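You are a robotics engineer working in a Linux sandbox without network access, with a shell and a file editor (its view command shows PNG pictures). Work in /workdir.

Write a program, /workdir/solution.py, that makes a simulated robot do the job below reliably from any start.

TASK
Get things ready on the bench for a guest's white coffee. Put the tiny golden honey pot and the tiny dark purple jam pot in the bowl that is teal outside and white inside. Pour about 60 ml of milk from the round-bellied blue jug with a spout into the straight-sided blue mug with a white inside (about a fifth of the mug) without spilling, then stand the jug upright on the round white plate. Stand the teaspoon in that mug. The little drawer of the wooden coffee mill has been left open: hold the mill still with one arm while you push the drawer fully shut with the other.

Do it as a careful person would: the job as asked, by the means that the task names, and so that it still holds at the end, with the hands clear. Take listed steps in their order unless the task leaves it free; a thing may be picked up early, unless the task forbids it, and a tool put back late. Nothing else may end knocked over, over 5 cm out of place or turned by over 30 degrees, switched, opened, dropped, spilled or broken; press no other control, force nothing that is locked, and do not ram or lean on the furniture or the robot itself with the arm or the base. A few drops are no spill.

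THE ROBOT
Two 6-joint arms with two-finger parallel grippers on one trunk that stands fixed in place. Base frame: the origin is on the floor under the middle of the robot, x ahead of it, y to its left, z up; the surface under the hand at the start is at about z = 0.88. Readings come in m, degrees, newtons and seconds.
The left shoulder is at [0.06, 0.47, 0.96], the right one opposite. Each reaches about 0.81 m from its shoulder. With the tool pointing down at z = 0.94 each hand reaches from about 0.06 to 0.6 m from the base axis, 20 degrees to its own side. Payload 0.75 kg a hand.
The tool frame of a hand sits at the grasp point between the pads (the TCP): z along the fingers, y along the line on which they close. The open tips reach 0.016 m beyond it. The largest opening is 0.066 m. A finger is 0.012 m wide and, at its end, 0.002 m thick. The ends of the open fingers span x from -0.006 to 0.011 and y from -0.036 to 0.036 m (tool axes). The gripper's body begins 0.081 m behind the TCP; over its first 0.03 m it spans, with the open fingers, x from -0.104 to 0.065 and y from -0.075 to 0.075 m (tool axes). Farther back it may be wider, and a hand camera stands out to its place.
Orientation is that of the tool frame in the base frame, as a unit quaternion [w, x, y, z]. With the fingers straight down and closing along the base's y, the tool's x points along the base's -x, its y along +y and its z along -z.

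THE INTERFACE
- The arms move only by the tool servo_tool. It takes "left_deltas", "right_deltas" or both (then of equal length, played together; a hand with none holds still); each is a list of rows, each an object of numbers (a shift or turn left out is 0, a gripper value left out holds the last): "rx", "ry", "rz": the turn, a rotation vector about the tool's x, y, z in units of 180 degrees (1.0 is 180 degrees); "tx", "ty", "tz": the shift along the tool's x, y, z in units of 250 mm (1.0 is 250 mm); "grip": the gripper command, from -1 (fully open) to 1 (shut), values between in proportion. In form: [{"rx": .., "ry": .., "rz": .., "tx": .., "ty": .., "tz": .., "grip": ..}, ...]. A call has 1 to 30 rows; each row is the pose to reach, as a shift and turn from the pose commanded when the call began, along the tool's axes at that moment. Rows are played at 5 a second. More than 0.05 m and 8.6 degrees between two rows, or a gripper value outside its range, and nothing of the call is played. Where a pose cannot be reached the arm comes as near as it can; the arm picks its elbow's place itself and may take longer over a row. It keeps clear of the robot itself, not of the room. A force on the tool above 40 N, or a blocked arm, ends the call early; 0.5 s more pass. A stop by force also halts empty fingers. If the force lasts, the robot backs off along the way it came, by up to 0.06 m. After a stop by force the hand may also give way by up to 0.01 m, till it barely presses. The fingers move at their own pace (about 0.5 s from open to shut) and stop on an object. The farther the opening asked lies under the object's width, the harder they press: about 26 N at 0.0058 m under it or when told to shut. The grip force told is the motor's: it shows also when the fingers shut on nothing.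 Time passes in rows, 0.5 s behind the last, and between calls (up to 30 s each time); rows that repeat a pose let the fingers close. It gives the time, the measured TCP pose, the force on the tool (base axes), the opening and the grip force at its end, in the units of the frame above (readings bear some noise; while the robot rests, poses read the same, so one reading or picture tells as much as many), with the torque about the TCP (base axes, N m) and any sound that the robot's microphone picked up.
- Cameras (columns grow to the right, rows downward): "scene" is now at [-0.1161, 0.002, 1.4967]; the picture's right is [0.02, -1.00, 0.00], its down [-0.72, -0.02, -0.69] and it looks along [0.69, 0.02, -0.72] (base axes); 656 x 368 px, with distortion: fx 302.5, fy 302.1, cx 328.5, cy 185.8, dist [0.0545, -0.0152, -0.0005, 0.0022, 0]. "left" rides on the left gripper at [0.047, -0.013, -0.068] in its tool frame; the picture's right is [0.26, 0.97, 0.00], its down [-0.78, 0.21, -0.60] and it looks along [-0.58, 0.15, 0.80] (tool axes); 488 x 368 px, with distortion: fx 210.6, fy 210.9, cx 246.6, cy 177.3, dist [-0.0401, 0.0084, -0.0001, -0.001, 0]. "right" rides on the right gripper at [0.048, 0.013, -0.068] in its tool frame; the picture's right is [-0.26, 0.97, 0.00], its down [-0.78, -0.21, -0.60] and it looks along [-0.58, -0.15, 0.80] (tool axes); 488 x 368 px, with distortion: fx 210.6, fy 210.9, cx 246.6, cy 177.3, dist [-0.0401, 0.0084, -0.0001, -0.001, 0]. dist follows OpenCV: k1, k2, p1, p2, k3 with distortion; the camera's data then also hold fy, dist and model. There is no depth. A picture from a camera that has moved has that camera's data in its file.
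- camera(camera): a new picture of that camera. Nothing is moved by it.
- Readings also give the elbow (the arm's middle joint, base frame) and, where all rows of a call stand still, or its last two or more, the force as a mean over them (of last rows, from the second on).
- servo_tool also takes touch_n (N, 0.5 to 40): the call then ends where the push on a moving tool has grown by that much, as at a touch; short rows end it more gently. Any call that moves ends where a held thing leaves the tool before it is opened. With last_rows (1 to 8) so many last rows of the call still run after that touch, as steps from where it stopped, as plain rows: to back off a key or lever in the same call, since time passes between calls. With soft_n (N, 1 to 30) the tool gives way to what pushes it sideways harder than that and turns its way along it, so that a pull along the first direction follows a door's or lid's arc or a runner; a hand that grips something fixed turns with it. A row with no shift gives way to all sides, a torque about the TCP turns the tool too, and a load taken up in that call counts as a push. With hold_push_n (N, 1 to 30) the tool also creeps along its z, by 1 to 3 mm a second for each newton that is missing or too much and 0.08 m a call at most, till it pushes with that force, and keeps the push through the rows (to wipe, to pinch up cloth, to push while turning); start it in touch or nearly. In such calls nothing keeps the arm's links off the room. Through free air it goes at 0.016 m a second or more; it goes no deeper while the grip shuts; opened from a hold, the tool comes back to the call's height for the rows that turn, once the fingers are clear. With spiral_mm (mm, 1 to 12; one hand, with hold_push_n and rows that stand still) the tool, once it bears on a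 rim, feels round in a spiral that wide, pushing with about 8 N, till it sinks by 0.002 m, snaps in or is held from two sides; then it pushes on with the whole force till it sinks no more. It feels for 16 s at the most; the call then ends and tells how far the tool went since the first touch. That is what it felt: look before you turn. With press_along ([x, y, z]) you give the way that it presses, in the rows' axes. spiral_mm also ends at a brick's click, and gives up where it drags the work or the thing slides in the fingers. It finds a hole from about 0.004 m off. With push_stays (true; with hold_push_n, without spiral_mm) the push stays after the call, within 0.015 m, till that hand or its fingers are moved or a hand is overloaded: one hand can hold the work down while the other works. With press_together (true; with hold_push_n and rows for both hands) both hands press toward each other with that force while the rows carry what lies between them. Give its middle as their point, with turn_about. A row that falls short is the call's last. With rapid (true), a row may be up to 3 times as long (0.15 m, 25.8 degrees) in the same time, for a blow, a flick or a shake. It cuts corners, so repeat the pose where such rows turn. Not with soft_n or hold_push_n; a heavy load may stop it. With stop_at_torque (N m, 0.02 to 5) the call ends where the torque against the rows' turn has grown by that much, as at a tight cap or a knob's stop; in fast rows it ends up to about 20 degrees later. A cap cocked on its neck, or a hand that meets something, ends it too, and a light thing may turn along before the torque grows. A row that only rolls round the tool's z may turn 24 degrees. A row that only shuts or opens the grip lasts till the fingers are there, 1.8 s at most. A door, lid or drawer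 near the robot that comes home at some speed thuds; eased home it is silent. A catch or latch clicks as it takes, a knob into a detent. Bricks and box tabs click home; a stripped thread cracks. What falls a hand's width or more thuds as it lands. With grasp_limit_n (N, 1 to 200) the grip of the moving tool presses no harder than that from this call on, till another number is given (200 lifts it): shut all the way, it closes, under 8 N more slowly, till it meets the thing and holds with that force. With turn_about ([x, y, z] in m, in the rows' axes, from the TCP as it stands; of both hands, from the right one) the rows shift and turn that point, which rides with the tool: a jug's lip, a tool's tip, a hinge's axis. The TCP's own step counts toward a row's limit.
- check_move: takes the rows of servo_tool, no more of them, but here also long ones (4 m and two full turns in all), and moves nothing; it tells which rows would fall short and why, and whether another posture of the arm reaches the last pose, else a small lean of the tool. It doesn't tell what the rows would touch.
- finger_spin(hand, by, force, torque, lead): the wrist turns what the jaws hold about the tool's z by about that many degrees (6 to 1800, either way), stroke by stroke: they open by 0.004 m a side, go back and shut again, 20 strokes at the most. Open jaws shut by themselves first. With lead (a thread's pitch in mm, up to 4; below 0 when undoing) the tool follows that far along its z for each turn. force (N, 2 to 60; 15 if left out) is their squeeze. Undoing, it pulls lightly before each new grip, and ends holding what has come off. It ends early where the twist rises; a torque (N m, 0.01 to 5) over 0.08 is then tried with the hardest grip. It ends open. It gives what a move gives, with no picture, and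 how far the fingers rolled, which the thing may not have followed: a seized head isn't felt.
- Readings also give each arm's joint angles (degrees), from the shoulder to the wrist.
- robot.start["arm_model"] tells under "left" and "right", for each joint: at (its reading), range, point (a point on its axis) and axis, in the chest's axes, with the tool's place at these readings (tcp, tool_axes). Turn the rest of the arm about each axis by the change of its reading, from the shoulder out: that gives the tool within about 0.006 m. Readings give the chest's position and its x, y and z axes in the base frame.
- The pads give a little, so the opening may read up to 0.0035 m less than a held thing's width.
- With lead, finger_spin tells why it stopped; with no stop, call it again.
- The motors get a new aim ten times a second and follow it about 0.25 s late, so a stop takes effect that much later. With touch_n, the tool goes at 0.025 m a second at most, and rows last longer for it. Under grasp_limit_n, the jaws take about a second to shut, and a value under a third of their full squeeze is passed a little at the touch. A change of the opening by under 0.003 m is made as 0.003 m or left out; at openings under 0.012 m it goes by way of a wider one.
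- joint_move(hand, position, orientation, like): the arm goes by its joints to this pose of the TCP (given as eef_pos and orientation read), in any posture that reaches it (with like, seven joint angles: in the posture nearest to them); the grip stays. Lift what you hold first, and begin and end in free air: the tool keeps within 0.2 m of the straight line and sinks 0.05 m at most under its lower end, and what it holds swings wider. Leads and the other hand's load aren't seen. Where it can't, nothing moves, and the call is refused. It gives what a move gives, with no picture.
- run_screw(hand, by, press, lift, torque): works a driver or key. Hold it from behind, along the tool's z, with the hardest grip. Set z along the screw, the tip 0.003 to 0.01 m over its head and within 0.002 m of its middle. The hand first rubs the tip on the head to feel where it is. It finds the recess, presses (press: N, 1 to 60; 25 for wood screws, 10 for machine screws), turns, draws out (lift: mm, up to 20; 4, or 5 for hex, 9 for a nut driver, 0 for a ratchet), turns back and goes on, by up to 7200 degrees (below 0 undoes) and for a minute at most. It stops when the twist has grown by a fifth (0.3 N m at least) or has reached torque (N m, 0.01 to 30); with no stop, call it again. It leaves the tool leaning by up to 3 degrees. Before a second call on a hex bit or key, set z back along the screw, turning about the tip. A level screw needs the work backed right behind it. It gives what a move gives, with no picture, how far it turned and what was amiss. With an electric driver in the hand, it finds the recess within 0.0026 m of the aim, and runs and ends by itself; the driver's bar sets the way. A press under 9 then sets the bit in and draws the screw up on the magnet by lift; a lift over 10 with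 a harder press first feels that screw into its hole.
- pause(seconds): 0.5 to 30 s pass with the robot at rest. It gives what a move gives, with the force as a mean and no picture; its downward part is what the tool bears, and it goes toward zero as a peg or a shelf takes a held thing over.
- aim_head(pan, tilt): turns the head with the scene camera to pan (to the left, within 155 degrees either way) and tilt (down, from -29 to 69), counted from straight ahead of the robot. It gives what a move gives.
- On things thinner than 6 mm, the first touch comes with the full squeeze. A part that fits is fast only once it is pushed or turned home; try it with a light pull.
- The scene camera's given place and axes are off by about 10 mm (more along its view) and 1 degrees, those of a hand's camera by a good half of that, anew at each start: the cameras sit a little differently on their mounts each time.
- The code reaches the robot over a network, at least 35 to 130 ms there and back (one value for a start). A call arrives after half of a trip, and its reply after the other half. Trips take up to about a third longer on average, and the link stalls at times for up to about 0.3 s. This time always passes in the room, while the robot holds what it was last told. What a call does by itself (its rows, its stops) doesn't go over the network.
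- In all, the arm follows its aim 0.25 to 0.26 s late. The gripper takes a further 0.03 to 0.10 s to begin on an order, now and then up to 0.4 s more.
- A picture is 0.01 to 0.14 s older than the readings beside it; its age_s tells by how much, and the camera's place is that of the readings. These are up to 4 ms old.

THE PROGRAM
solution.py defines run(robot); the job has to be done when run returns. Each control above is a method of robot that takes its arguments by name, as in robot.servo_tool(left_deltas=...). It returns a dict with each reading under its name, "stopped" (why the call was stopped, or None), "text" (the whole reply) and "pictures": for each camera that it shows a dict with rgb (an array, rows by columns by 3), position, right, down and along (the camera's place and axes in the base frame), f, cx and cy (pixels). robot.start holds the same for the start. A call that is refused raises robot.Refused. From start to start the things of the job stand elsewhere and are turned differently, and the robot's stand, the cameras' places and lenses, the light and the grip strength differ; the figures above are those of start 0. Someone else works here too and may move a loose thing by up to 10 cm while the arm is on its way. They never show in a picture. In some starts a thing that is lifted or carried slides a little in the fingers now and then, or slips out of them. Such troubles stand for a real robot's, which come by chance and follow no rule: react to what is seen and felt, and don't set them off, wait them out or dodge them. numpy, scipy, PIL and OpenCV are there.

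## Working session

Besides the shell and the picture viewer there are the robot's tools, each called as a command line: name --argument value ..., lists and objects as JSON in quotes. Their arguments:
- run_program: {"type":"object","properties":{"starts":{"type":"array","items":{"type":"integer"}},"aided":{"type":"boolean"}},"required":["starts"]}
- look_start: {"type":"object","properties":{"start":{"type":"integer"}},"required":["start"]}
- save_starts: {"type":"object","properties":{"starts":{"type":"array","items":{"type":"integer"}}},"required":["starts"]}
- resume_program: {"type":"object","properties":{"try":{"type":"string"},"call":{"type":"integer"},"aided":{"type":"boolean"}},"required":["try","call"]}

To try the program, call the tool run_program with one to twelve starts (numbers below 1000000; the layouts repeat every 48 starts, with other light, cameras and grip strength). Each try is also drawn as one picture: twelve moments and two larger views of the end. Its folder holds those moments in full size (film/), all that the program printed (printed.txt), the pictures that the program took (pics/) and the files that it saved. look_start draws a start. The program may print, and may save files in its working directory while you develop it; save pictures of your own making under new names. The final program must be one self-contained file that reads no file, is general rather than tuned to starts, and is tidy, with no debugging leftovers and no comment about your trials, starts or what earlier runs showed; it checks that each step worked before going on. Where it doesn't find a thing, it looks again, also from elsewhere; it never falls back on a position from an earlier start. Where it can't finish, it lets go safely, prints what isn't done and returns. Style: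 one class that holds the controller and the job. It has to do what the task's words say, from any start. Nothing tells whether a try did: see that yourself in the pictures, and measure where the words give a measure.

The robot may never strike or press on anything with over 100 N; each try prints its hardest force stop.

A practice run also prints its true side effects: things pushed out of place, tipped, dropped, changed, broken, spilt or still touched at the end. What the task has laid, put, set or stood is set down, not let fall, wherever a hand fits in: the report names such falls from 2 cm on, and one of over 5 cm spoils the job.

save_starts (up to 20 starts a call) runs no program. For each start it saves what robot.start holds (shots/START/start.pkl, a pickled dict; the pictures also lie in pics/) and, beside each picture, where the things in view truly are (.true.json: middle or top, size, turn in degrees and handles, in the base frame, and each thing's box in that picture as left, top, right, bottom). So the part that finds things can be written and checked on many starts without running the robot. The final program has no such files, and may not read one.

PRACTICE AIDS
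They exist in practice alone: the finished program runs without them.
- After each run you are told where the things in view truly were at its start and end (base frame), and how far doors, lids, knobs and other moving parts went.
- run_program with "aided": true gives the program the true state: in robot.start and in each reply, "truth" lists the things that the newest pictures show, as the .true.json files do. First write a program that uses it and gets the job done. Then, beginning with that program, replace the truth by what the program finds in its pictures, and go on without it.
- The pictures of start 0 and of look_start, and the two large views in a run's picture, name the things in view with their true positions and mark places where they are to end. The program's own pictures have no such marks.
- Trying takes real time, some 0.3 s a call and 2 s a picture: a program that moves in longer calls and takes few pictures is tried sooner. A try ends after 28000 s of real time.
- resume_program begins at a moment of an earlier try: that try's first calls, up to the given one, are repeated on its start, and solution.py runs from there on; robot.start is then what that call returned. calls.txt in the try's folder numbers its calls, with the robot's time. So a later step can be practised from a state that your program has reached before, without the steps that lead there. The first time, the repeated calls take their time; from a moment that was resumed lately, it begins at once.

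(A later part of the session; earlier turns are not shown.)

```bash
cd /workdir/dev; cat src/a_head.py src/b_state.py src/d_motion.py
```

```text
"""Get the bench ready for a guest's white coffee with a two-armed robot.

Every thing of the job is a small 3-D model. Its outline is fitted to the pictures, and one
Kalman filter holds the things' poses together with the errors of the cameras and the arms.
Grasps and paths are chosen by inverse kinematics and a clearance check on those models.
Lengths are in metres and angles in radians unless a name or a comment says otherwise.
"""
from itertools import product
from types import SimpleNamespace as Record

import cv2
import numpy as np
from scipy.sparse.csgraph import dijkstra
from scipy.spatial.transform import Rotation

MM = 0.001
DEG = np.pi / 180
BENCH = 0.88
HANDS = ("left", "right")

# The arms. Joint angles are kept in the right arm's sense of turning.
SHOULDER = {"left": np.array([0.06, 0.47, 0.96]), "right": np.array([0.06, -0.47, 0.96])}
SENSE = {"left": np.array([-1, 1, 1, -1, 1, -1]), "right": np.ones(6)}
UPPER_ARM, ELBOW_SET, FOREARM, HAND = 0.30585, 11.23 * DEG, 0.3, 0.2
JOINT_LOW = np.array([-170, -100, 18, -168, 12, -171]) * DEG
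JOINT_HIGH = np.array([170, 67, 172, 168, 123, 171]) * DEG
OPEN = 0.066
TIP = np.array([0.0025, 0.0, 0.016])

# Balls (x, y, z, radius in mm, tool frame) that cover a finger from its pad, and the hand;
# radii of balls along the forearm from the elbow, and along the upper arm.
FINGER_BALLS = np.array([[2.5, 1, 11, 5], [2.5, 3, 1, 7], [2, 6, -14, 10], [2, 10, -34, 15],
                         [0, 13, -60, 22]]) * MM
HAND_BALLS = np.array([[0, y, -103, 27] for y in (-52, -26, 0, 26, 52)]
                      + [[47, 0, -76, 26], [42, 0, -102, 24], [-82, 0, -108, 30], [-45, 0, -110, 22],
                         [0, 0, -140, 38], [0, 0, -172, 36], [0, 0, -200, 42]]) * MM
LINK_RADII = np.array([60, 50, 40, 32, 32, 38, 35, 35, 40, 55]) * MM

# Outer radius over height (mm) of the round things.
JUG_WALL = [(25, 0), (30, 8), (33.4, 20), (36.7, 33), (36.5, 46), (33.2, 60), (30.6, 70),
            (28.8, 80), (29.6, 90), (30.6, 100)]
JUG_LIP, JUG_LOOP = np.array([[-0.039, 0.0, 0.1], [0.048, 0.0, 0.05]])
MUG_RADIUS, MUG_FLOOR, MUG_RIM = 0.0333, 0.006, 0.088
HOPPER_RADIUS, HOPPER_RIM = 0.053, 0.165
MILL_CORNER, MILL_LID, DRAWER_FRONT, DRAWER_TRAVEL = 0.084, 0.104, 0.063, 0.076
BOWL_FLOOR, PLATE_FLOOR = 0.009, 0.005
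SPOON_TIP = np.array([0.0227, 0.0, 0.0104])
MILK_ML = 60
REST_TILT = 36 * DEG
ROOM = 0.014


def ramp(x, zero, one):
    return np.clip((x - zero) / (one - zero), 0, 1)


def shift(x=0.0, y=0.0, z=0.0):
    """Pose (or array of poses) that only shifts."""
    x, y, z = np.broadcast_arrays(x, y, z)
    pose = np.tile(np.eye(4), x.shape + (1, 1))
    pose[..., 0, 3], pose[..., 1, 3], pose[..., 2, 3] = x, y, z
    return pose


def turn(axis, angle):
    """Pose (or array of poses) that only turns, about "x", "y" or "z"."""
    i, j = {"x": (1, 2), "y": (2, 0), "z": (0, 1)}[axis]
    pose = np.tile(np.eye(4), np.shape(angle) + (1, 1))
    pose[..., i, i] = pose[..., j, j] = np.cos(angle)
    pose[..., j, i] = np.sin(angle)
    pose[..., i, j] = -np.sin(angle)
    return pose


def nudge(vector):
    """Pose from a shift and a rotation vector."""
    pose = np.eye(4)
    pose[:3, :3] = cv2.Rodrigues(np.array(vector[3:6], float))[0]
    pose[:3, 3] = vector[:3]
    return pose


def pointing(heading, lean, roll=0.0):
    """Tool that leans from straight down toward a heading; it closes level at roll 0 and pi."""
    return turn("z", heading) @ turn("y", np.pi - np.asarray(lean)) @ turn("z", roll)


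def fingertips(x, z, heading, lean, roll):
    """Tool that points so, with the middle of its fingertips at x and z."""
    return shift(x, 0.0, z) @ pointing(heading, lean, roll) @ shift(*-TIP)


def moved(pose, points):
    return points @ np.swapaxes(pose[..., :3, :3], -1, -2) + pose[..., None, :3, 3]


def heading_of(pose):
    return np.arctan2(pose[..., 1, 0] - pose[..., 0, 1], pose[..., 0, 0] + pose[..., 1, 1])


def apart(a, b):
    """Distance and angle between poses."""
    cosine = (np.einsum("...ij,...ij->...", a[..., :3, :3], b[..., :3, :3]) - 1) / 2
    return np.linalg.norm(a[..., :3, 3] - b[..., :3, 3], axis=-1), np.arccos(np.clip(cosine, -1, 1))


def tilt_of(pose):
    return np.arccos(np.clip(pose[2, 2], -1, 1))


def grid(*axes):
    """All combinations of the axes' values, as one flat array for each axis."""
    return np.array(list(product(*axes)), float).T


def ring(radius, z, count=32):
    angle = np.arange(count) * 2 * np.pi / count
    return np.c_[radius * np.cos(angle), radius * np.sin(angle), np.full(count, z)]


def lathe(colour, rings):
    return [(colour, np.r_[low, high]) for low, high in zip(rings, rings[1:])]


def block(colour, xs, ys, zs):
    return [(colour, np.array(list(product(xs, ys, zs)), float))]


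def tube(colour, path, radius):
    ball = np.r_[ring(0.7, -0.7, 8), ring(1, 0, 8), ring(0.7, 0.7, 8), [[0, 0, 1], [0, 0, -1]]]
    return lathe(colour, [ball * radius + point for point in path])


def thing_models():
    """The things of the job, in mm, with their feet at z = 0.

    pieces: convex, coloured point sets in drawing order ("any" hides and has no colour).
    solids: upright rounded boxes (x, y, half x, half y, rounding, bottom, top, wall if hollow).
    balls: balls (x, y, z, radius) that cover the thing while it is carried.
    blob: colour, height and radius of the patch by which the thing is first spotted.
    turns: how many headings to try; a handle, the spoon's bowl and the crank point along x.
    """
    def rings(wall):
        return [ring(*point) for point in wall]

    def pot(colour):
        return Record(
            pieces=lathe(colour, rings([(18.1, 1), (19.6, 32)]))
            + lathe("any", rings([(20.5, 32), (20.5, 40.5)])) + [("white", ring(19.3, 41))],
            solids=[(0, 0, 0, 0, 21, 0, 41)], balls=[(0, 0, 14, 23), (0, 0, 28, 23)],
            blob=("white", 41, 19), turns=1)

    jug = rings(JUG_WALL)
    for points in jug:
        side = np.arctan2(points[:, 1], -points[:, 0])
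        points[:, 0] -= 8.5 * np.exp(-(side / 0.33) ** 2) * ramp(points[:, 2], 70, 100) ** 2
    jug_handle = [(26, 0, 87), (52, 0, 89), (68, 0, 79), (71.4, 0, 62), (59.4, 0, 41.5), (35.5, 0, 24)]
    mug_handle = [(38, 0, 73), (60, 0, 72), (68.3, 0, 64), (69, 0, 36.5), (61, 0, 25), (40, 0, 18)]
    drawer_handle = [(-20, -60, 50), (-20, -80, 50), (-13, -88, 50), (13, -88, 50), (20, -80, 50),
                     (20, -60, 50)]
    models = {
        "plate": Record(
            pieces=[("white", ring(110.2, 18, 48))],
            solids=[(0, 0, 0, 0, 110, 0, 22)], blob=("white", 18, 110), turns=1),
        "bowl": Record(
            pieces=lathe("teal", rings([(30, 0), (49, 12), (59, 28), (66.7, 45), (72, 62)]))
            + [("white", ring(69.5, 62))],
            solids=[(0, 0, 0, 0, 73, 40, 63, 11), (0, 0, 0, 0, 66, 22, 40, 15), (0, 0, 0, 0, 55, 0, 22, 13)],
            blob=("white", 62, 70), turns=1),
        "mug": Record(
            pieces=tube("blue", mug_handle, (4.6, 5.5, 4.6))
            + lathe("blue", rings([(34, 0), (37.6, 6), (38.6, 87.5)])) + [("white", ring(35.2, 87.5))],
            solids=[(0, 0, 0, 0, 39, 0, 88, 4), (55, 0, 15, 0, 6, 14, 78)],
            blob=("white", 88, 35), turns=24),
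        "jug": Record(
            pieces=tube("blue", jug_handle, (3.8, 6.5, 3.8)) + lathe("blue", jug)
            + [("any", ring(25, 100))],
            solids=[(0, 0, 0, 0, 37, 0, 64), (-4, 0, 4, 0, 31, 64, 100), (50, 0, 19, 0, 7, 20, 94)],
            balls=[(0, 0, 21, 33), (0, 0, 40, 37), (0, 0, 62, 32), (0, 0, 85, 33), (56, 0, 74, 21), (50, 0, 44, 20)],
            blob=("blue", 55, 45), turns=24),
        "mill": Record(
            pieces=block("wood", (-74, 74), (-74, 74), (0, 10))
            + block("wood", (-59.3, 59.3), (-59.3, 59.3), (10, 99))
            + block("wood", (-66.5, 66.5), (-66.5, 66.5), (99, 108.3))
            + lathe("any", rings([(16, 112), (42.7, 129), (53.5, 165)])) + [("gold", ring(53.5, 165))]
            + tube("any", [(0, 60, 110), (0, 60, 180), (0, 0, 188), (0, 0, 198), (85, 0, 198)], 7)
            + tube("any", [(85, 0, 210), (85, 0, 238)], 13),
            solids=[(0, 0, 75, 75, 0, 0, 11), (0, 0, 60, 60, 0, 0, 99), (0, 0, 67, 67, 0, 99, 109),
                    (0, 60, 0, 0, 7, 109, 190), (0, 30, 0, 30, 7, 178, 194), (0, 0, 0, 0, 9, 109, 206),
                    (42, 0, 42, 0, 8, 191, 205), (85, 0, 0, 0, 14, 200, 255),
                    (0, 0, 0, 0, 54, 150, 165, 4), (0, 0, 0, 0, 49, 125, 150, 5)],
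            blob=("wood", 60, 80), turns=24),
        "drawer": Record(
            pieces=block("wood", (-43.9, 43.9), (-57.5, 0), (21.7, 72.3))
            + tube("any", drawer_handle, 4),
            solids=[(0, -29, 44, 29, 0, 21, 73), (0, -75, 21, 14, 4, 45, 55)], blob=None, turns=1),
        "honey": pot("gold"),
        "jam": pot("purple"),
        "spoon": Record(
            pieces=[("steel", np.array([[-116.4, -4.4, 3], [-116.4, 4.4, 3], [-22, -2.1, 13], [-22, 2.1, 13]])),
                    ("steel", ring(1, 10.4) * (22.7, 14, 1))],
            solids=[(-46, 0, 58, 0, 13, 0, 14)],
            balls=[(7, 0, 8, 16), (-8, 0, 8, 15)] + [(x, 0, 8, 8) for x in range(-30, -115, -14)],
            blob=("steel", 10, 16), turns=48),
    }
    for name, model in models.items():
        model.sure = 0.3
        model.pieces = [(colour, points * MM) for colour, points in model.pieces]
        model.solids = np.array([(solid + (0,))[:8] for solid in model.solids]) * MM
        model.balls = np.array(getattr(model, "balls", [])) * MM
    return models


class CoffeeJob:
    """The controller and the job."""

    def __init__(self, robot):
        self.robot = robot
        self.now = robot.start
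        self.random = np.random.default_rng(0)
        self.things = thing_models()
        self.clutter = None
        self.bench_front = np.inf
        self.bench_colour = {}
        self.mount = {}
        self.last_view = {}
        self.uncalibrated = set(HANDS)
        self.doubted = set()
        self.troubled = False
        self.command = {}
        self.opening = {hand: OPEN for hand in HANDS}
        self.least_width = {}
        self.rising = {hand: np.ones(6, bool) for hand in HANDS}
        self.trim = {hand: np.zeros((2, 6)) for hand in HANDS}
        self.stretched = 43 * DEG
        self.poured = Record(ml=0.0, tilt=45 * DEG)

        def spread(shift_mm, turn_deg):
            return np.r_[np.broadcast_to(shift_mm, 3) * MM, np.broadcast_to(turn_deg, 3) * DEG]

        blocks = {"scene": spread((6, 6, 12), 0.8)}
        for hand in HANDS:
            blocks[hand] = spread((4.5, 4.5, 7), 0.5)
            blocks[hand + " base"] = spread(2.5, 0.5)
            blocks[hand + " joints"] = np.array([0.8, 0.7, 0.8, 2.5, 1.8, 1.5]) * DEG
        for name, thing in self.things.items():
            blocks[name] = spread(1, 1)
            thing.pose, thing.holder = None, None
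        self.slot = {name: np.arange(6 * i, 6 * i + 6) for i, name in enumerate(blocks)}
        self.state = np.zeros(6 * len(blocks))
        self.covariance = np.diag(np.concatenate(list(blocks.values())) ** 2)

    # ------------------------------------------------------------------ kinematics and state

    def joints(self, hand):
        return np.delete(self.now[hand + "_joint angles"], 2) * DEG * SENSE[hand]

    def width(self, hand):
        return self.now[hand + "_width"]

    @staticmethod
    def links(base, q):
        """Elbow frame and tool pose of an arm that stands on a base pose."""
        elbow = base @ turn("z", q[..., 0]) @ turn("y", q[..., 1] + ELBOW_SET) @ shift(z=UPPER_ARM)
        elbow = elbow @ turn("y", q[..., 2] - ELBOW_SET)
        wrist = elbow @ shift(z=FOREARM) @ turn("z", q[..., 3]) @ turn("y", q[..., 4])
        return elbow, wrist @ turn("z", q[..., 5]) @ shift(z=HAND)

    def read_tool(self, hand, q):
        """Tool pose as the robot itself reckons it."""
        return self.links(shift(*SHOULDER[hand]), q)[1]

    def base(self, hand):
        return shift(*SHOULDER[hand]) @ nudge(self.state[self.slot[hand + " base"]])

    def tool(self, hand, q=None):
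        """True tool pose at the joint readings q, by the calibration so far."""
        q = self.joints(hand) if q is None else q
        return self.links(self.base(hand), q + self.state[self.slot[hand + " joints"]])[1]

    def solve(self, hand, poses):
        """Joint readings that give true tool poses; NaN where the arm doesn't reach."""
        local = np.linalg.inv(self.base(hand)) @ poses
        x, y, z = np.moveaxis((local @ shift(z=-HAND))[..., :3, 3], -1, 0)
        square = x * x + y * y + z * z
        bend = np.arccos(np.clip((square - UPPER_ARM ** 2 - FOREARM ** 2) / (2 * UPPER_ARM * FOREARM), -1, 1))
        lift = np.arctan2(np.hypot(x, y), z) - np.arctan2(FOREARM * np.sin(bend), UPPER_ARM + FOREARM * np.cos(bend))
        waist = np.arctan2(y, x)
        wrist = turn("y", -lift - bend) @ turn("z", -waist) @ local
        q = np.stack([waist, lift - ELBOW_SET, bend + ELBOW_SET,
                      np.arctan2(wrist[..., 1, 2], wrist[..., 0, 2]),
                      np.arccos(np.clip(wrist[..., 2, 2], -1, 1)),
                      np.arctan2(wrist[..., 2, 1], -wrist[..., 2, 0])], -1)
        q = q - self.state[self.slot[hand + " joints"]]
        return np.where(((q > JOINT_LOW) & (q < JOINT_HIGH)).all(-1, keepdims=True), q, np.nan)

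    def known(self):
        return [name for name, thing in self.things.items()
                if thing.pose is not None and self.things.get(thing.holder, thing).pose is not None]

    def own_pose(self, name):
        """A thing's pose in the frame of what holds it: the room, a hand or another thing."""
        return self.things[name].pose @ nudge(self.state[self.slot[name]])

    def frame(self, holder):
        return np.eye(4) if holder is None else self.tool(holder) if holder in HANDS else self.pose(holder)

    def pose(self, name):
        return self.frame(self.things[name].holder) @ self.own_pose(name)

    def held(self, hand):
        return next((name for name in self.known() if self.things[name].holder == hand), None)

    def assume(self, name, pose, shift_mm, turn_deg, holder=None):
        """Start a thing's estimate anew, with these spreads along and about its own axes."""
        self.things[name].pose, self.things[name].holder = pose, holder
        slot = self.slot[name]
        self.state[slot] = self.covariance[slot] = self.covariance[:, slot] = 0
        self.loosen(name, shift_mm, turn_deg)

    def forget(self, name):
        self.things[name].pose = self.things[name].holder = None

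    def loosen(self, name, shift_mm, turn_deg):
        spread = np.r_[np.broadcast_to(shift_mm, 3) * MM, np.broadcast_to(turn_deg, 3) * DEG]
        self.covariance[self.slot[name], self.slot[name]] += spread ** 2 + 1e-12

    def sensitivity(self, pose_of, names):
        """How a pose shifts and turns in the room with the named blocks of the state."""
        back = np.linalg.inv(pose_of())
< truncated lines 331-385 >
...ge(150), origin[1] + cell * np.arange(320)
        places = np.c_[grid(xs, ys).T, np.full(len(xs) * len(ys), BENCH + 0.02)]
        pixels = self.project(view, places).reshape(len(xs), len(ys), 2)
        explained = cv2.dilate(np.uint8(self.ranges(view, self.known()) < 9), np.ones((9, 9))) > 0
        odd = self.sample(np.float32((view.maps["bench"] < 0.3) & ~explained & ~self.screen(view)), pixels) > 0.5
        self.bench_front = min([self.bench_front] + [self.pose(name)[0, 3] for name in self.known()
                                                     if self.things[name].holder is None])
        odd[xs < self.bench_front] = False
        odd = cv2.morphologyEx(np.uint8(odd), cv2.MORPH_OPEN, np.ones((4, 4)))
        self.clutter = Record(origin=origin, cell=cell, height=0.055,
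                              gap=cv2.distanceTransform(1 - odd, cv2.DIST_L2, 5) * cell - 0.002)
        self.debug("clutter")

    def clearance(self, hand, poses, opening, load=None, near=(), later=()):
        """The smallest gap round an arm at each tool pose; a joint near its stop counts as a small gap.

        load is a held thing's name with its pose in the tool frame. The fingers and the load may
        touch what is named in near, which may include "bench". later holds tool poses at
        which the other arm is going to be, if not where it is.
        """
        q = self.solve(hand, poses)
        reached = ~np.isnan(q[..., 0])
        result, q = np.full(reached.shape, -1.0), q[reached]
        if not len(q):
            return result
        load = load and (load[0], np.broadcast_to(load[1], poses.shape)[reached])
        centres, radii = self.arm_balls(hand, q, opening, load)
        count = len(radii) - len(HAND_BALLS) - len(LINK_RADII)
        names = [name for name in self.known()
                 if self.things[name].holder not in HANDS and (load is None or name != load[0])]
        gaps = np.c_[self.distance(centres[:, :count], [name for name in names if name not in near]),
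                     self.distance(centres[:, count:], names)]
        above = centres[..., 2] - BENCH
        above[:, :count] += "bench" in near
        gaps = np.minimum(gaps, above) - radii
        other = HANDS[hand == "left"]
        for posture in self.solve(other, later) if len(later) else [self.joints(other)]:
            for centre, radius in zip(*self.arm_balls(other, posture, self.width(other), self.load(other))):
                if np.linalg.norm(centres[:, -12] - centre, axis=-1).min() < 0.45:
                    gaps = np.minimum(gaps, np.linalg.norm(centres - centre, axis=-1) - radii - radius - 0.015)
        stops = np.minimum(q - JOINT_LOW, JOINT_HIGH - q) * (0.1, 0.1, 0.06, 0.1, 0.14, 0.1)
        result[reached] = np.minimum(gaps.min(-1), stops.min(-1))
        return result

    def load(self, hand):
        name = self.held(hand)
        return name and (name, self.own_pose(name))

    # ------------------------------------------------------------------ moving

    @staticmethod
    def line(start, goal, step=0.01):
        """Tool poses along the straight way, without its start."""
        length, angle = apart(start, goal)
        count = int(max(length, 0.16 * angle) / step) + 1
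        shares = np.arange(1, count + 1)[:, None] / count
        poses = shift(*(start[:3, 3] + shares * (goal - start)[:3, 3]).T)
        swing = Rotation.from_matrix(goal[:3, :3] @ start[:3, :3].T).as_rotvec()
        poses[:, :3, :3] = Rotation.from_rotvec(shares * swing).as_matrix() @ start[:3, :3]
        return poses

    def route(self, hand, goal, upright=False):
        """A free way of the tool to a pose; with upright the tool turns about the vertical only."""
        start, load = self.tool(hand, np.clip(self.joints(hand), JOINT_LOW + DEG, JOINT_HIGH - DEG)), self.load(hand)
        opening = max(self.width(hand), self.opening[hand])
        ends = np.array([start, goal])
        end_gaps = self.clearance(hand, ends, opening, load)

        def passable(poses, margin):
            away = np.linalg.norm(poses[:, None, :3, 3] - ends[:, :3, 3], axis=-1)
            needed = np.minimum((end_gaps - 0.003 + 0.2 * away).min(1), margin)
            return self.clearance(hand, poses, opening, load) > np.maximum(needed, -0.03)

        def leg(first, last):
            """The straight way, or where the joints can't follow that, the way on which they turn evenly."""
            poses = self.line(first, last)
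            q = self.solve(hand, np.r_[first[None], poses])
            if np.abs(np.diff(q, axis=0)).max() < 25 * DEG:
                return poses
            if not upright and not np.isnan(q[[0, -1]]).any():
                return self.tool(hand, np.linspace(q[0], q[-1], int(np.abs(q[-1] - q[0]).max() / (2 * DEG)) + 2)[1:])

        nodes = np.array([start, goal, shift(z=0.06) @ start, shift(z=0.06) @ goal])
        for margin, count, scatter in ((0.025, 60, 1.0), (0.022, 300, 1.4), (0.018, 600, 1.8), (0.013, 800, 2.0),
                                       (0.008, 800, 2.5)):
            straight = self.line(start, goal, 0.003)
            picks = self.random.integers(len(straight), size=count)
            extra = straight[picks]
            swings = self.random.normal(size=(count, 3)) * scatter * ((0, 0, 0.5) if upright else (0.25, 0.25, 0.5))
            swings[:, 2] += 2 * np.pi * picks / len(straight) * self.random.choice((-1, 0, 0, 1), count) * (scatter > 1)
            extra[:, :3, :3] = Rotation.from_rotvec(swings).as_matrix() @ extra[:, :3, :3]
            extra[:, :3, 3] += self.random.normal(size=(count, 3)) * scatter * 0.05 + (0, 0, 0.04 * scatter)
            extra[:, :2, 3] += (SHOULDER[hand] - extra[:, :3, 3])[:, :2] * self.random.random((count, 1)) * 0.1 * scatter
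            nodes = np.concatenate([nodes, extra[passable(extra, margin) & (extra[:, 0, 3] > 0.16)]])
            lengths, angles = apart(nodes[:, None], nodes[None])
            q = self.solve(hand, nodes)
            strokes = np.nan_to_num(np.abs(q[:, None] - q).max(-1), nan=9.0)
            costs = np.maximum(lengths, 0.3 * angles) + 0.05 * strokes + 0.02
            costs[(strokes > 150 * DEG) | (angles > 170 * DEG)] = np.inf if upright else 3.0
            cleared = {}
            for _ in range(200):
                totals, before = dijkstra(costs, indices=1, return_predecessors=True)
                if np.isinf(totals[0]):
                    break
                path, node = [], 0
                while node != 1:
                    edge = (node, before[node])
                    if edge not in cleared:
                        poses = leg(*nodes[list(edge)])
                        if poses is None or not passable(poses, margin).all():
                            costs[edge] = costs[edge[::-1]] = np.inf
                            break
                        cleared[edge] = poses
                    path.append(cleared[edge])
                    node = edge[1]
                else:
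                    return np.concatenate(path)
        raise RuntimeError(f"the {hand} arm has no free way")

    def lag(self, hand, q, rising):
        """How far from their command friction and weight leave the joints, by the way they last turned."""
        elbow, tool = self.links(np.eye(4), q)
        lever = np.hypot(*(tool @ shift(z=-0.12))[:2, 3]) + 0.6 * np.hypot(*elbow[:2, 3])
        usual = np.where(rising, (-0.22, 0.15, 0, -0.22, -0.22, -0.22), (0.22, 0.5 + 3.5 * lever, 0.8, 0.22, 0.22, 0.22))
        return usual * DEG + np.where(rising, *self.trim[hand])

    def place_joints(self, hand, q):
        """Go to joint angles by the robot's own joint move, which also sets the command anew."""
        pose = self.read_tool(hand, q)
        self.now = self.robot.joint_move(
            hand=hand, position=pose[:3, 3].tolist(),
            orientation=np.roll(Rotation.from_matrix(pose[:3, :3]).as_quat(), 1).tolist(),
            like=np.insert(q * SENSE[hand] / DEG, 2, 0).tolist())
        self.command[hand] = self.joints(hand) if self.now["stopped"] else q

    def play(self, hand, commands):
        """Send joint commands as rows of tool poses; after a stop the arm is left at ease where it is."""
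        for part in np.split(commands, range(30, len(commands), 30)):
            steps = np.linalg.inv(self.read_tool(hand, self.command[hand])) @ self.read_tool(hand, part)
            values = np.c_[steps[:, :3, 3] / 0.25, Rotation.from_matrix(steps[:, :3, :3]).as_rotvec() / np.pi,
                           np.full(len(part), 1 - 2 * self.opening[hand] / OPEN)]
            rows = [dict(zip(("tx", "ty", "tz", "rx", "ry", "rz", "grip"), row)) for row in values.tolist()]
            self.now = self.robot.servo_tool(**{hand + "_deltas": rows})
            self.command[hand], stopped = part[-1], self.now["stopped"]
            if stopped:
                q = self.joints(hand)
                self.place_joints(hand, q - (self.lag(hand, q, True) + self.lag(hand, q, False)) / 2)
                raise RuntimeError(f"the {hand} arm was {stopped.split(';')[0]}")

    def take_turns(self, start, wanted):
        """Joint angles along a way on which a stretched arm never lifts its shoulder while its elbow bends.

        With a heavy load, the friction of that move reads as a force that stops the arm.
        """
        steps, nod = [start], 0.15 * DEG
        for i, q in enumerate(wanted):
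            change = q - steps[-1]
            if steps[-1][2] > self.stretched or change[1] > 0 or change[2] < -nod:
                steps.append(q)
            elif np.abs(change).max() > 2 * DEG or i == len(wanted) - 1:
                for goal in np.linspace(steps[-1], q, int(change[2] / (3.5 * DEG)) + 2)[1:]:
                    lifted = goal - nod * np.eye(6)[1]
                    lifted[2] = min(steps[-1][2], goal[2]) - nod
                    steps += [lifted, lifted, goal, goal]
        return np.array(steps[1:])

    def lead(self, hand, wanted, pace):
        """Move through joint angles, leading each joint by its lag."""
        if self.held(hand) == "jug":
            wanted = self.take_turns(self.joints(hand), wanted)
        commands, rising, anchor = [self.command[hand]], self.rising[hand], self.joints(hand)
        for q in wanted:
            moving = np.abs(q - anchor) > 0.1 * DEG
            rising, anchor = np.where(moving, q > anchor, rising), np.where(moving, q, anchor)
            commands.append(q - self.lag(hand, q, rising))
        commands = np.array(commands)
        given, true = self.read_tool(hand, commands), self.tool(hand, np.r_[self.joints(hand)[None], wanted])
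        strokes = np.abs(np.diff(commands, axis=0)).max(1)
        efforts = [strokes / (13 * DEG), 1.5 * (strokes == 0)]
        for poses, share in ((given, 1.0), (true, pace)):
            lengths, angles = apart(poses[1:], poses[:-1])
            efforts += [lengths / (0.045 * share), angles / (7.8 * DEG * share)]
        efforts = np.r_[0, np.cumsum(np.max(efforts, 0) + 1e-6)]
        marks = np.linspace(0, efforts[-1], int(efforts[-1]) + 2)[1:]
        if len(marks) > 3:
            marks = np.r_[0.4 * marks[0], marks[:-1], 0.3 * marks[-2] + 0.7 * marks[-1], marks[-1]]
        self.rising[hand] = rising
        self.play(hand, np.array([np.interp(marks, efforts, joint) for joint in commands.T]).T)

    def follow(self, hand, path, pace=1.0, free=True):
        """Move along true tool poses. In free air the lag is learned, and a stop by friction is gone through slowly."""
        wanted = self.solve(hand, path)
        if np.isnan(wanted).any():
            raise RuntimeError(f"the {hand} arm does not reach")
        for stops in range(3):
            try:
                self.lead(hand, wanted, pace / (1 + stops))
                break
            except RuntimeError as trouble:
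                if stops == 2 or not free or "force" not in str(trouble) or self.joints(hand)[2] > 50 * DEG:
                    raise
                self.stretched = 52 * DEG
                wanted = wanted[np.abs(wanted - self.joints(hand)).max(1).argmin():]
        if free:
            rising, misses = self.rising[hand], np.clip(self.joints(hand) - wanted[-1], -1.5 * DEG, 1.5 * DEG)
            self.trim[hand] = np.clip(self.trim[hand] + [misses * rising, misses * ~rising], -3.5 * DEG, 3.5 * DEG)

    def settle(self, hand, goal, tolerance):
        """Take out what is left between the tool and its goal; a stretched arm is allowed more."""
        tolerance += 0.0015 * ramp(self.joints(hand)[2], 60 * DEG, 35 * DEG)
        for _ in range(3):
            length, angle = apart(self.tool(hand), goal)
            if max(length, 0.08 * angle) < tolerance:
                break
            self.follow(hand, goal[None])
        self.debug("settle", hand, ((self.tool(hand) - goal)[:3, 3] / MM).round(1), (self.trim[hand] / DEG).round(1).tolist())

    def slide(self, hand, goal, pace, free=True):
        """Move straight toward a tool pose."""
        self.follow(hand, self.line(self.tool(hand), goal, 0.003), pace, free)

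    def reach(self, hand, goal, tolerance=0.0015):
        self.slide(hand, goal, 0.4)
        self.settle(hand, goal, tolerance)

    def withdraw(self, hand):
        """Draw the fingers back along themselves, as far as the arm can."""
        path = self.tool(hand) @ shift(z=-np.arange(1, 15) * 0.005)
        path = path[np.cumsum(np.isnan(self.solve(hand, path)[:, 0])) == 0]
        if len(path):
            self.follow(hand, path, 0.4, free=False)

    def travel(self, hand, goal, tolerance=0.008):
        """Move to a tool pose by a free way; the jug tips no more than it does at the ends, and goes gently."""
        load = self.held(hand)
        self.follow(hand, self.route(hand, goal, upright=load == "jug"), {None: 1.0, "jug": 0.5}.get(load, 0.75))
        self.settle(hand, goal, tolerance)

    def grip(self, hand, opening):
        self.opening[hand] = opening
        self.play(hand, self.command[hand][None])

    @staticmethod
    def lookout(hand, closer=0.0):
        """Where a hand waits: out of the head's sight, with its camera on the middle of the bench."""
        side = 1 if hand == "left" else -1
        return shift(0.27, (0.36 - closer) * side, BENCH + 0.29) @ pointing((150 * closer - 62) * DEG * side, 18 * DEG)

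    def park(self, hand, closer=0.0):
        """Go to the lookout; a hand with the jug goes near it and keeps the jug upright."""
        goal, load = self.lookout(hand, closer), self.load(hand)
        if load and load[0] == "jug":
            goals = self.tool_for("jug", shift(0.3, goal[1, 3], BENCH + 0.1) @ turn("z", np.arange(12) * 30 * DEG))
            goal = goals[self.merit(hand, goals, self.clearance(hand, goals, self.width(hand), load)).argmax()]
        if apart(self.tool(hand), goal)[0] > 0.05:
            self.travel(hand, goal, 0.05)
        if not load and self.opening[hand] < OPEN:
            self.grip(hand, OPEN)
```

```bash
cd /workdir/dev; sed -n 112,132p src/b_state.py; sed -n 1,40p src/d_motion.py; cat src/e_handling.py
```

```text
        spread = np.r_[np.broadcast_to(shift_mm, 3) * MM, np.broadcast_to(turn_deg, 3) * DEG]
        self.covariance[self.slot[name], self.slot[name]] += spread ** 2 + 1e-12

    def sensitivity(self, pose_of, names):
        """How a pose shifts and turns in the room with the named blocks of the state."""
        back = np.linalg.inv(pose_of())
        result = np.zeros((6, len(self.state)))
        for i in np.concatenate([self.slot[name] for name in names]):
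            self.state[i] += 1e-6
            step = pose_of() @ back
            self.state[i] -= 1e-6
            result[:, i] = np.r_[step[:3, 3], step[2, 1], step[0, 2], step[1, 0]] / 1e-6
        return result

    def blocks_of(self, name):
        """The blocks of the state on which the pose of a camera or a thing depends."""
        holder = name if name in HANDS else self.things[name].holder if name in self.things else None
        if holder in HANDS:
            return [name, holder + " base", holder + " joints"]
        return [name] if holder is None else [name, holder]

    # ------------------------------------------------------------------ clearance

    def arm_balls(self, hand, q, width, load=None):
        """Centres and radii of balls that cover an arm; those of its load and its fingers come first."""
        base = self.base(hand)
        elbow, tool = self.links(base, q + self.state[self.slot[hand + " joints"]])
        carried, own = (self.things[load[0]].balls, load[1]) if load else (np.zeros((0, 4)), np.eye(4))
        finger = FINGER_BALLS + (0, width / 2, 0, 0)
        balls = np.r_[finger, finger * (1, -1, 1, 1), HAND_BALLS]
        along = np.arange(6)[:, None] / 6
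        upper = base[:3, 3] + (elbow[..., None, :3, 3] - base[:3, 3]) * along[2:]
        centres = [moved(tool @ own, carried[:, :3]), moved(tool, balls[:, :3]), moved(elbow, along * (0, 0, FOREARM)), upper]
        return np.concatenate(centres, -2), np.r_[carried[:, 3], balls[:, 3], LINK_RADII]

    def distance(self, points, names, clutter=True):
        """Distance from points to the named things and to the clutter on the bench."""
        result = np.full(points.shape[:-1], 1.0, np.float32)
        points = points.astype(np.float32)
        if clutter and self.clutter is not None:
            cells = np.clip(np.int32((points[..., :2] - self.clutter.origin) / self.clutter.cell + 0.5),
                            0, np.array(self.clutter.gap.shape) - 1)
            gap = self.clutter.gap[cells[..., 0], cells[..., 1]]
            result = np.hypot(gap, np.maximum(points[..., 2] - BENCH - self.clutter.height, 0))
        for name in names:
            pose = self.pose(name).astype(np.float32)
            local = (points - pose[:3, 3]) @ pose[:3, :3]
            close = np.abs(local).max(-1) < (0.32 if name == "mill" else 0.19)
            x, y, z = local[close].T
            for cx, cy, hx, hy, rounding, low, high, wall in self.things[name].solids.astype(np.float32):
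                side = np.hypot(np.maximum(np.abs(x - cx) - hx, 0), np.maximum(np.abs(y - cy) - hy, 0)) - rounding
                side = np.maximum(side, -side - wall) if wall else side
                rise = np.maximum(low - z, z - high)
                gap = np.hypot(np.maximum(side, 0), np.maximum(rise, 0)) + np.minimum(np.maximum(side, rise), 0)
                result[close] = np.minimum(result[close], gap)
        return result

    def map_clutter(self, view):
        """Mark the parts of the bench on which something other than the things of the job lies."""
        cell, origin = 0.005, np.array([0.1, -0.8])
        xs, ys = origin[0] + cell * np.arange(150), origin[1] + cell * np.arange(320)

    # ------------------------------------------------------------------ finding, picking and placing

    def glance(self, *needed):
        """Check the things' places with the head's camera, and survey the bench if anything is amiss."""
        if not set(needed) <= set(self.known()) or self.troubled or self.register(self.view("scene")).gone:
            self.survey(*needed)

    def survey(self, *needed):
        """Bring the things' places up to date; look again, from elsewhere, for needed ones that are missing."""
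        free, self.troubled = [hand for hand in HANDS if self.held(hand) is None], False
        for name in self.doubted:
            self.search([self.view("scene")], name)
        for pan, tilt, closer in ((0, 46, 0.0), (20, 50, 0.12), (-20, 50, 0.2)):
            for hand in HANDS:
                self.park(hand, closer * (hand in free))
            if np.abs(np.subtract(self.now["head pan, tilt"], (pan, tilt))).max() > 1:
                self.now = self.robot.aim_head(pan=pan, tilt=tilt)
            for name in self.doubted:
                self.things[name].pose = None
            self.doubted.clear()
            views = [self.view(camera) for camera in ["scene"] + free]
            self.locate(views)
            if self.known():
                self.map_clutter(views[0])
            self.debug("places")
            missing = [name for name in needed if name not in self.known()]
            if not missing:
                return
        raise RuntimeError("cannot find the " + " and the ".join(missing))

    def look(self, hand, name=None, doubt_mm=2.0, loads=True):
        """Fit a hand's near view to the thing that it goes for, and with loads anew to what the hands carry."""
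        if name is not None:
            self.loosen(name, (doubt_mm, doubt_mm, 0), (0, 0, doubt_mm / 3 * (self.things[name].turns > 1)))
        for load in filter(None, map(self.held, HANDS * loads)):
            self.loosen(load, 2, (1.5, 2.5, 1.5))
        view = self.register(self.view(hand))
        if name in view.gone:
            self.doubted.add(name)
            raise RuntimeError(f"the {name} is not where it was")
        return view

    def grasp_gaps(self, hand, poses, opening, near):
        """The least clearance at tool poses and on the way in to them."""
        gaps = self.clearance(hand, poses, opening, near=near)
        for back in (0.03, 0.065):
            good = gaps > 0
            gaps[good] = np.minimum(gaps[good], self.clearance(hand, poses[good] @ shift(z=-back), opening, near=near))
        return gaps

    def load_gaps(self, hand, name, grasps, stations, opening):
        """The least clearance of each grasp (rows) for each series (columns) of stations of the held thing."""
        gaps = np.ones((len(grasps), len(stations)))
        owns = np.broadcast_to(np.linalg.inv(grasps)[:, None], gaps.shape + (4, 4))
        for station in np.moveaxis(stations, 1, 0):
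            good = gaps > 0
            poses = (station @ grasps[:, None])[good]
            gaps[good] = np.minimum(gaps[good], self.clearance(hand, poses, opening, (name, owns[good])))
        return gaps

    def merit(self, hand, poses, gaps):
        """How good tool poses are: room enough, an elbow that isn't stretched and a short way there."""
        q = np.nan_to_num(self.solve(hand, poses), nan=-9.0)
        strokes = np.abs(q - self.joints(hand)).max(-1)
        return np.minimum(gaps, ROOM) - 0.001 * strokes - 0.012 * ramp(q[..., 2], 46 * DEG, 22 * DEG)

    def grasp_merits(self, hand, name, stands, grip):
        """The merit of each of a grip's grasps (columns) on a thing at each of some poses (rows)."""
        poses = stands[:, None] @ grip.grasps
        gaps = self.grasp_gaps(hand, poses, grip.opening, (name, "bench"))
        return np.where(gaps > 0, self.merit(hand, poses, gaps) - grip.costs, -1)

    def place_merits(self, hand, name, grasps, place):
        """The merit of each grasp (rows) for each of a place's goals (columns)."""
        goals = self.frame(place.holder) @ place.goals
        poses = goals @ grasps[:, None]
        gaps = self.load_gaps(hand, name, grasps, shift(z=place.above) @ goals[:, None], place.opening)
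        free = gaps > 0
        gaps[free] = np.minimum(gaps[free], self.grasp_gaps(hand, poses[free], place.opening, (name, "bench")))
        return np.where(gaps > 0, self.merit(hand, poses, gaps) - place.costs, -1)

    def choose_grasp(self, name, grip, place):
        """The merit, hand and grasp that suit best, both where a thing is and at the place where it is to go."""
        options = []
        for hand in HANDS:
            merits = self.grasp_merits(hand, name, self.pose(name)[None], grip)[0]
            best = np.argsort(-merits)[:30]
            merits = merits[best] + self.place_merits(hand, name, grip.grasps[best], place).max(1, initial=-1)
            options.append((merits.max(), hand, grip.grasps[best[merits.argmax()]]))
        return max(options, key=lambda option: option[0])

    def clasp(self, hand, name, grasp, grip):
        """Go in to a grasp by sight and close the fingers on the thing."""
        self.opening[hand] = grip.opening
        self.travel(hand, self.pose(name) @ grasp @ shift(z=-0.065))
        for back, doubt in ((0.03, 8.0), (0.0, 1.5)):
            self.look(hand, name, doubt)
            goal = self.pose(name) @ grasp @ shift(z=-back)
            aside = np.linalg.inv(self.tool(hand)) @ goal
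            if np.hypot(*aside[:2, 3]) > 0.003:
                self.reach(hand, goal @ shift(z=-aside[2, 3]), tolerance=0.002)
            self.reach(hand, goal)
        self.look(hand, name, 1.5)
        self.settle(hand, self.pose(name) @ grasp, 0.002)
        self.grip(hand, 0.0)
        self.least_width[hand] = grip.widths[0]
        self.debug("note", "gripped", name, self.width(hand), self.now[hand + "_gripper_force"])
        if not grip.widths[0] < self.width(hand) < grip.widths[1]:
            self.grip(hand, grip.opening)
            self.doubted.add(name)
            raise RuntimeError(f"the {name} is not between the fingers")

    def pick(self, hand, name, grasp, grip):
        """Take a thing, lift it off and see how it sits in the hand."""
        self.clasp(hand, name, grasp, grip)
        self.things[name].taken_from = self.pose(name)[:3, 3]
        self.assume(name, np.linalg.inv(self.tool(hand)) @ self.pose(name), (1, 2, 1), 1.5, holder=hand)
        self.slide(hand, shift(z=0.03) @ self.tool(hand), 0.3)
        self.check_load(hand)
        self.look(hand)

    def check_load(self, hand):
        if self.width(hand) < self.least_width[hand]:
            raise RuntimeError(f"the {self.held(hand)} has slipped out")

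    def tool_for(self, name, pose):
        """The tool pose that puts a held thing at a pose."""
        return pose @ np.linalg.inv(self.own_pose(name))

    def set_down(self, name, place):
        """Carry a held thing to the best of a place's goals, lower it by sight and let it go."""
        hand = self.things[name].holder
        merits = self.place_merits(hand, name, np.linalg.inv(self.own_pose(name))[None], place)[0]
        if merits.max(initial=-1) < -0.5:
            raise RuntimeError(f"there is no room to set the {name} down")

        def over(height):
            return self.tool_for(name, shift(z=height) @ self.frame(place.holder) @ place.goals[merits.argmax()])

        self.travel(hand, over(place.above))
        self.look(hand, place.holder, 8.0)
        self.settle(hand, over(place.above), 0.004)
        self.reach(hand, over(0.012), tolerance=0.003)
        self.look(hand, place.holder)
        self.settle(hand, over(0.012), 0.0015)
        self.check_load(hand)
        self.slide(hand, over(-0.002), 0.12, free=False)
        pose = np.linalg.inv(self.frame(place.holder)) @ self.pose(name)
        self.debug("note", "set down", name, (pose[:3, 3] / MM).round(1), pose[:3, 2].round(2))
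        self.grip(hand, place.opening)
        self.assume(name, pose, (3, 3, 1), (1, 1, 3), place.holder)
        self.withdraw(hand)

    def move(self, name, grip, place):
        """Take a thing, unless it is in a hand already, and set it down at a place."""
        if self.things[name].holder not in HANDS:
            merit, hand, grasp = self.choose_grasp(name, grip, place)
            self.debug("note", "choose", name, hand, round(merit, 4), (grasp[:3, 2]).round(2), (grasp[:3, 0]).round(2))
            if merit < -0.5:
                raise RuntimeError(f"no hand has room to move the {name}")
            self.pick(hand, name, grasp, grip)
        hand = self.things[name].holder
        self.set_down(name, place)
        return hand

    def bench_place(self, name, opening):
        """Free places on the bench round a thing; nearer ones cost less."""
        steps = np.array([-105, -70, -45, -30, -15, 0, 15, 30, 45, 70, 105]) * MM
        x, y, heading = grid(steps, steps, np.arange(18) * 20 * DEG)
        thing = self.things[name]
        here = thing.taken_from if thing.holder in HANDS else self.pose(name)[:3, 3]
        goals = shift(here[0] + x, here[1] + y, BENCH) @ turn("z", heading)
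        centres = moved(goals, thing.balls[:, :3])
        gaps = (self.distance(centres, self.others(name)) - thing.balls[:, 3]).min(1)
        inside = np.median(centres[..., 0], 1) - self.bench_front
        free = (gaps > 0.012) & (inside > -0.005)
        costs = 0.04 * np.hypot(x, y) + 0.004 * ramp(gaps, 0.03, 0.012) + 0.004 * ramp(inside, 0.02, -0.005)
        return Record(holder=None, goals=goals[free], costs=costs[free], above=0.04, opening=opening)

    def rearrange(self, name, grip, merits):
        """Move a thing on the bench to where it has the best merits for what comes next."""
        place = self.bench_place(name, grip.opening)
        place.costs = place.costs - 2 * merits(place.goals)
        best = np.argsort(place.costs)[:80]
        place.goals, place.costs = place.goals[best], place.costs[best]
        self.look(self.move(name, grip, place), name)
```

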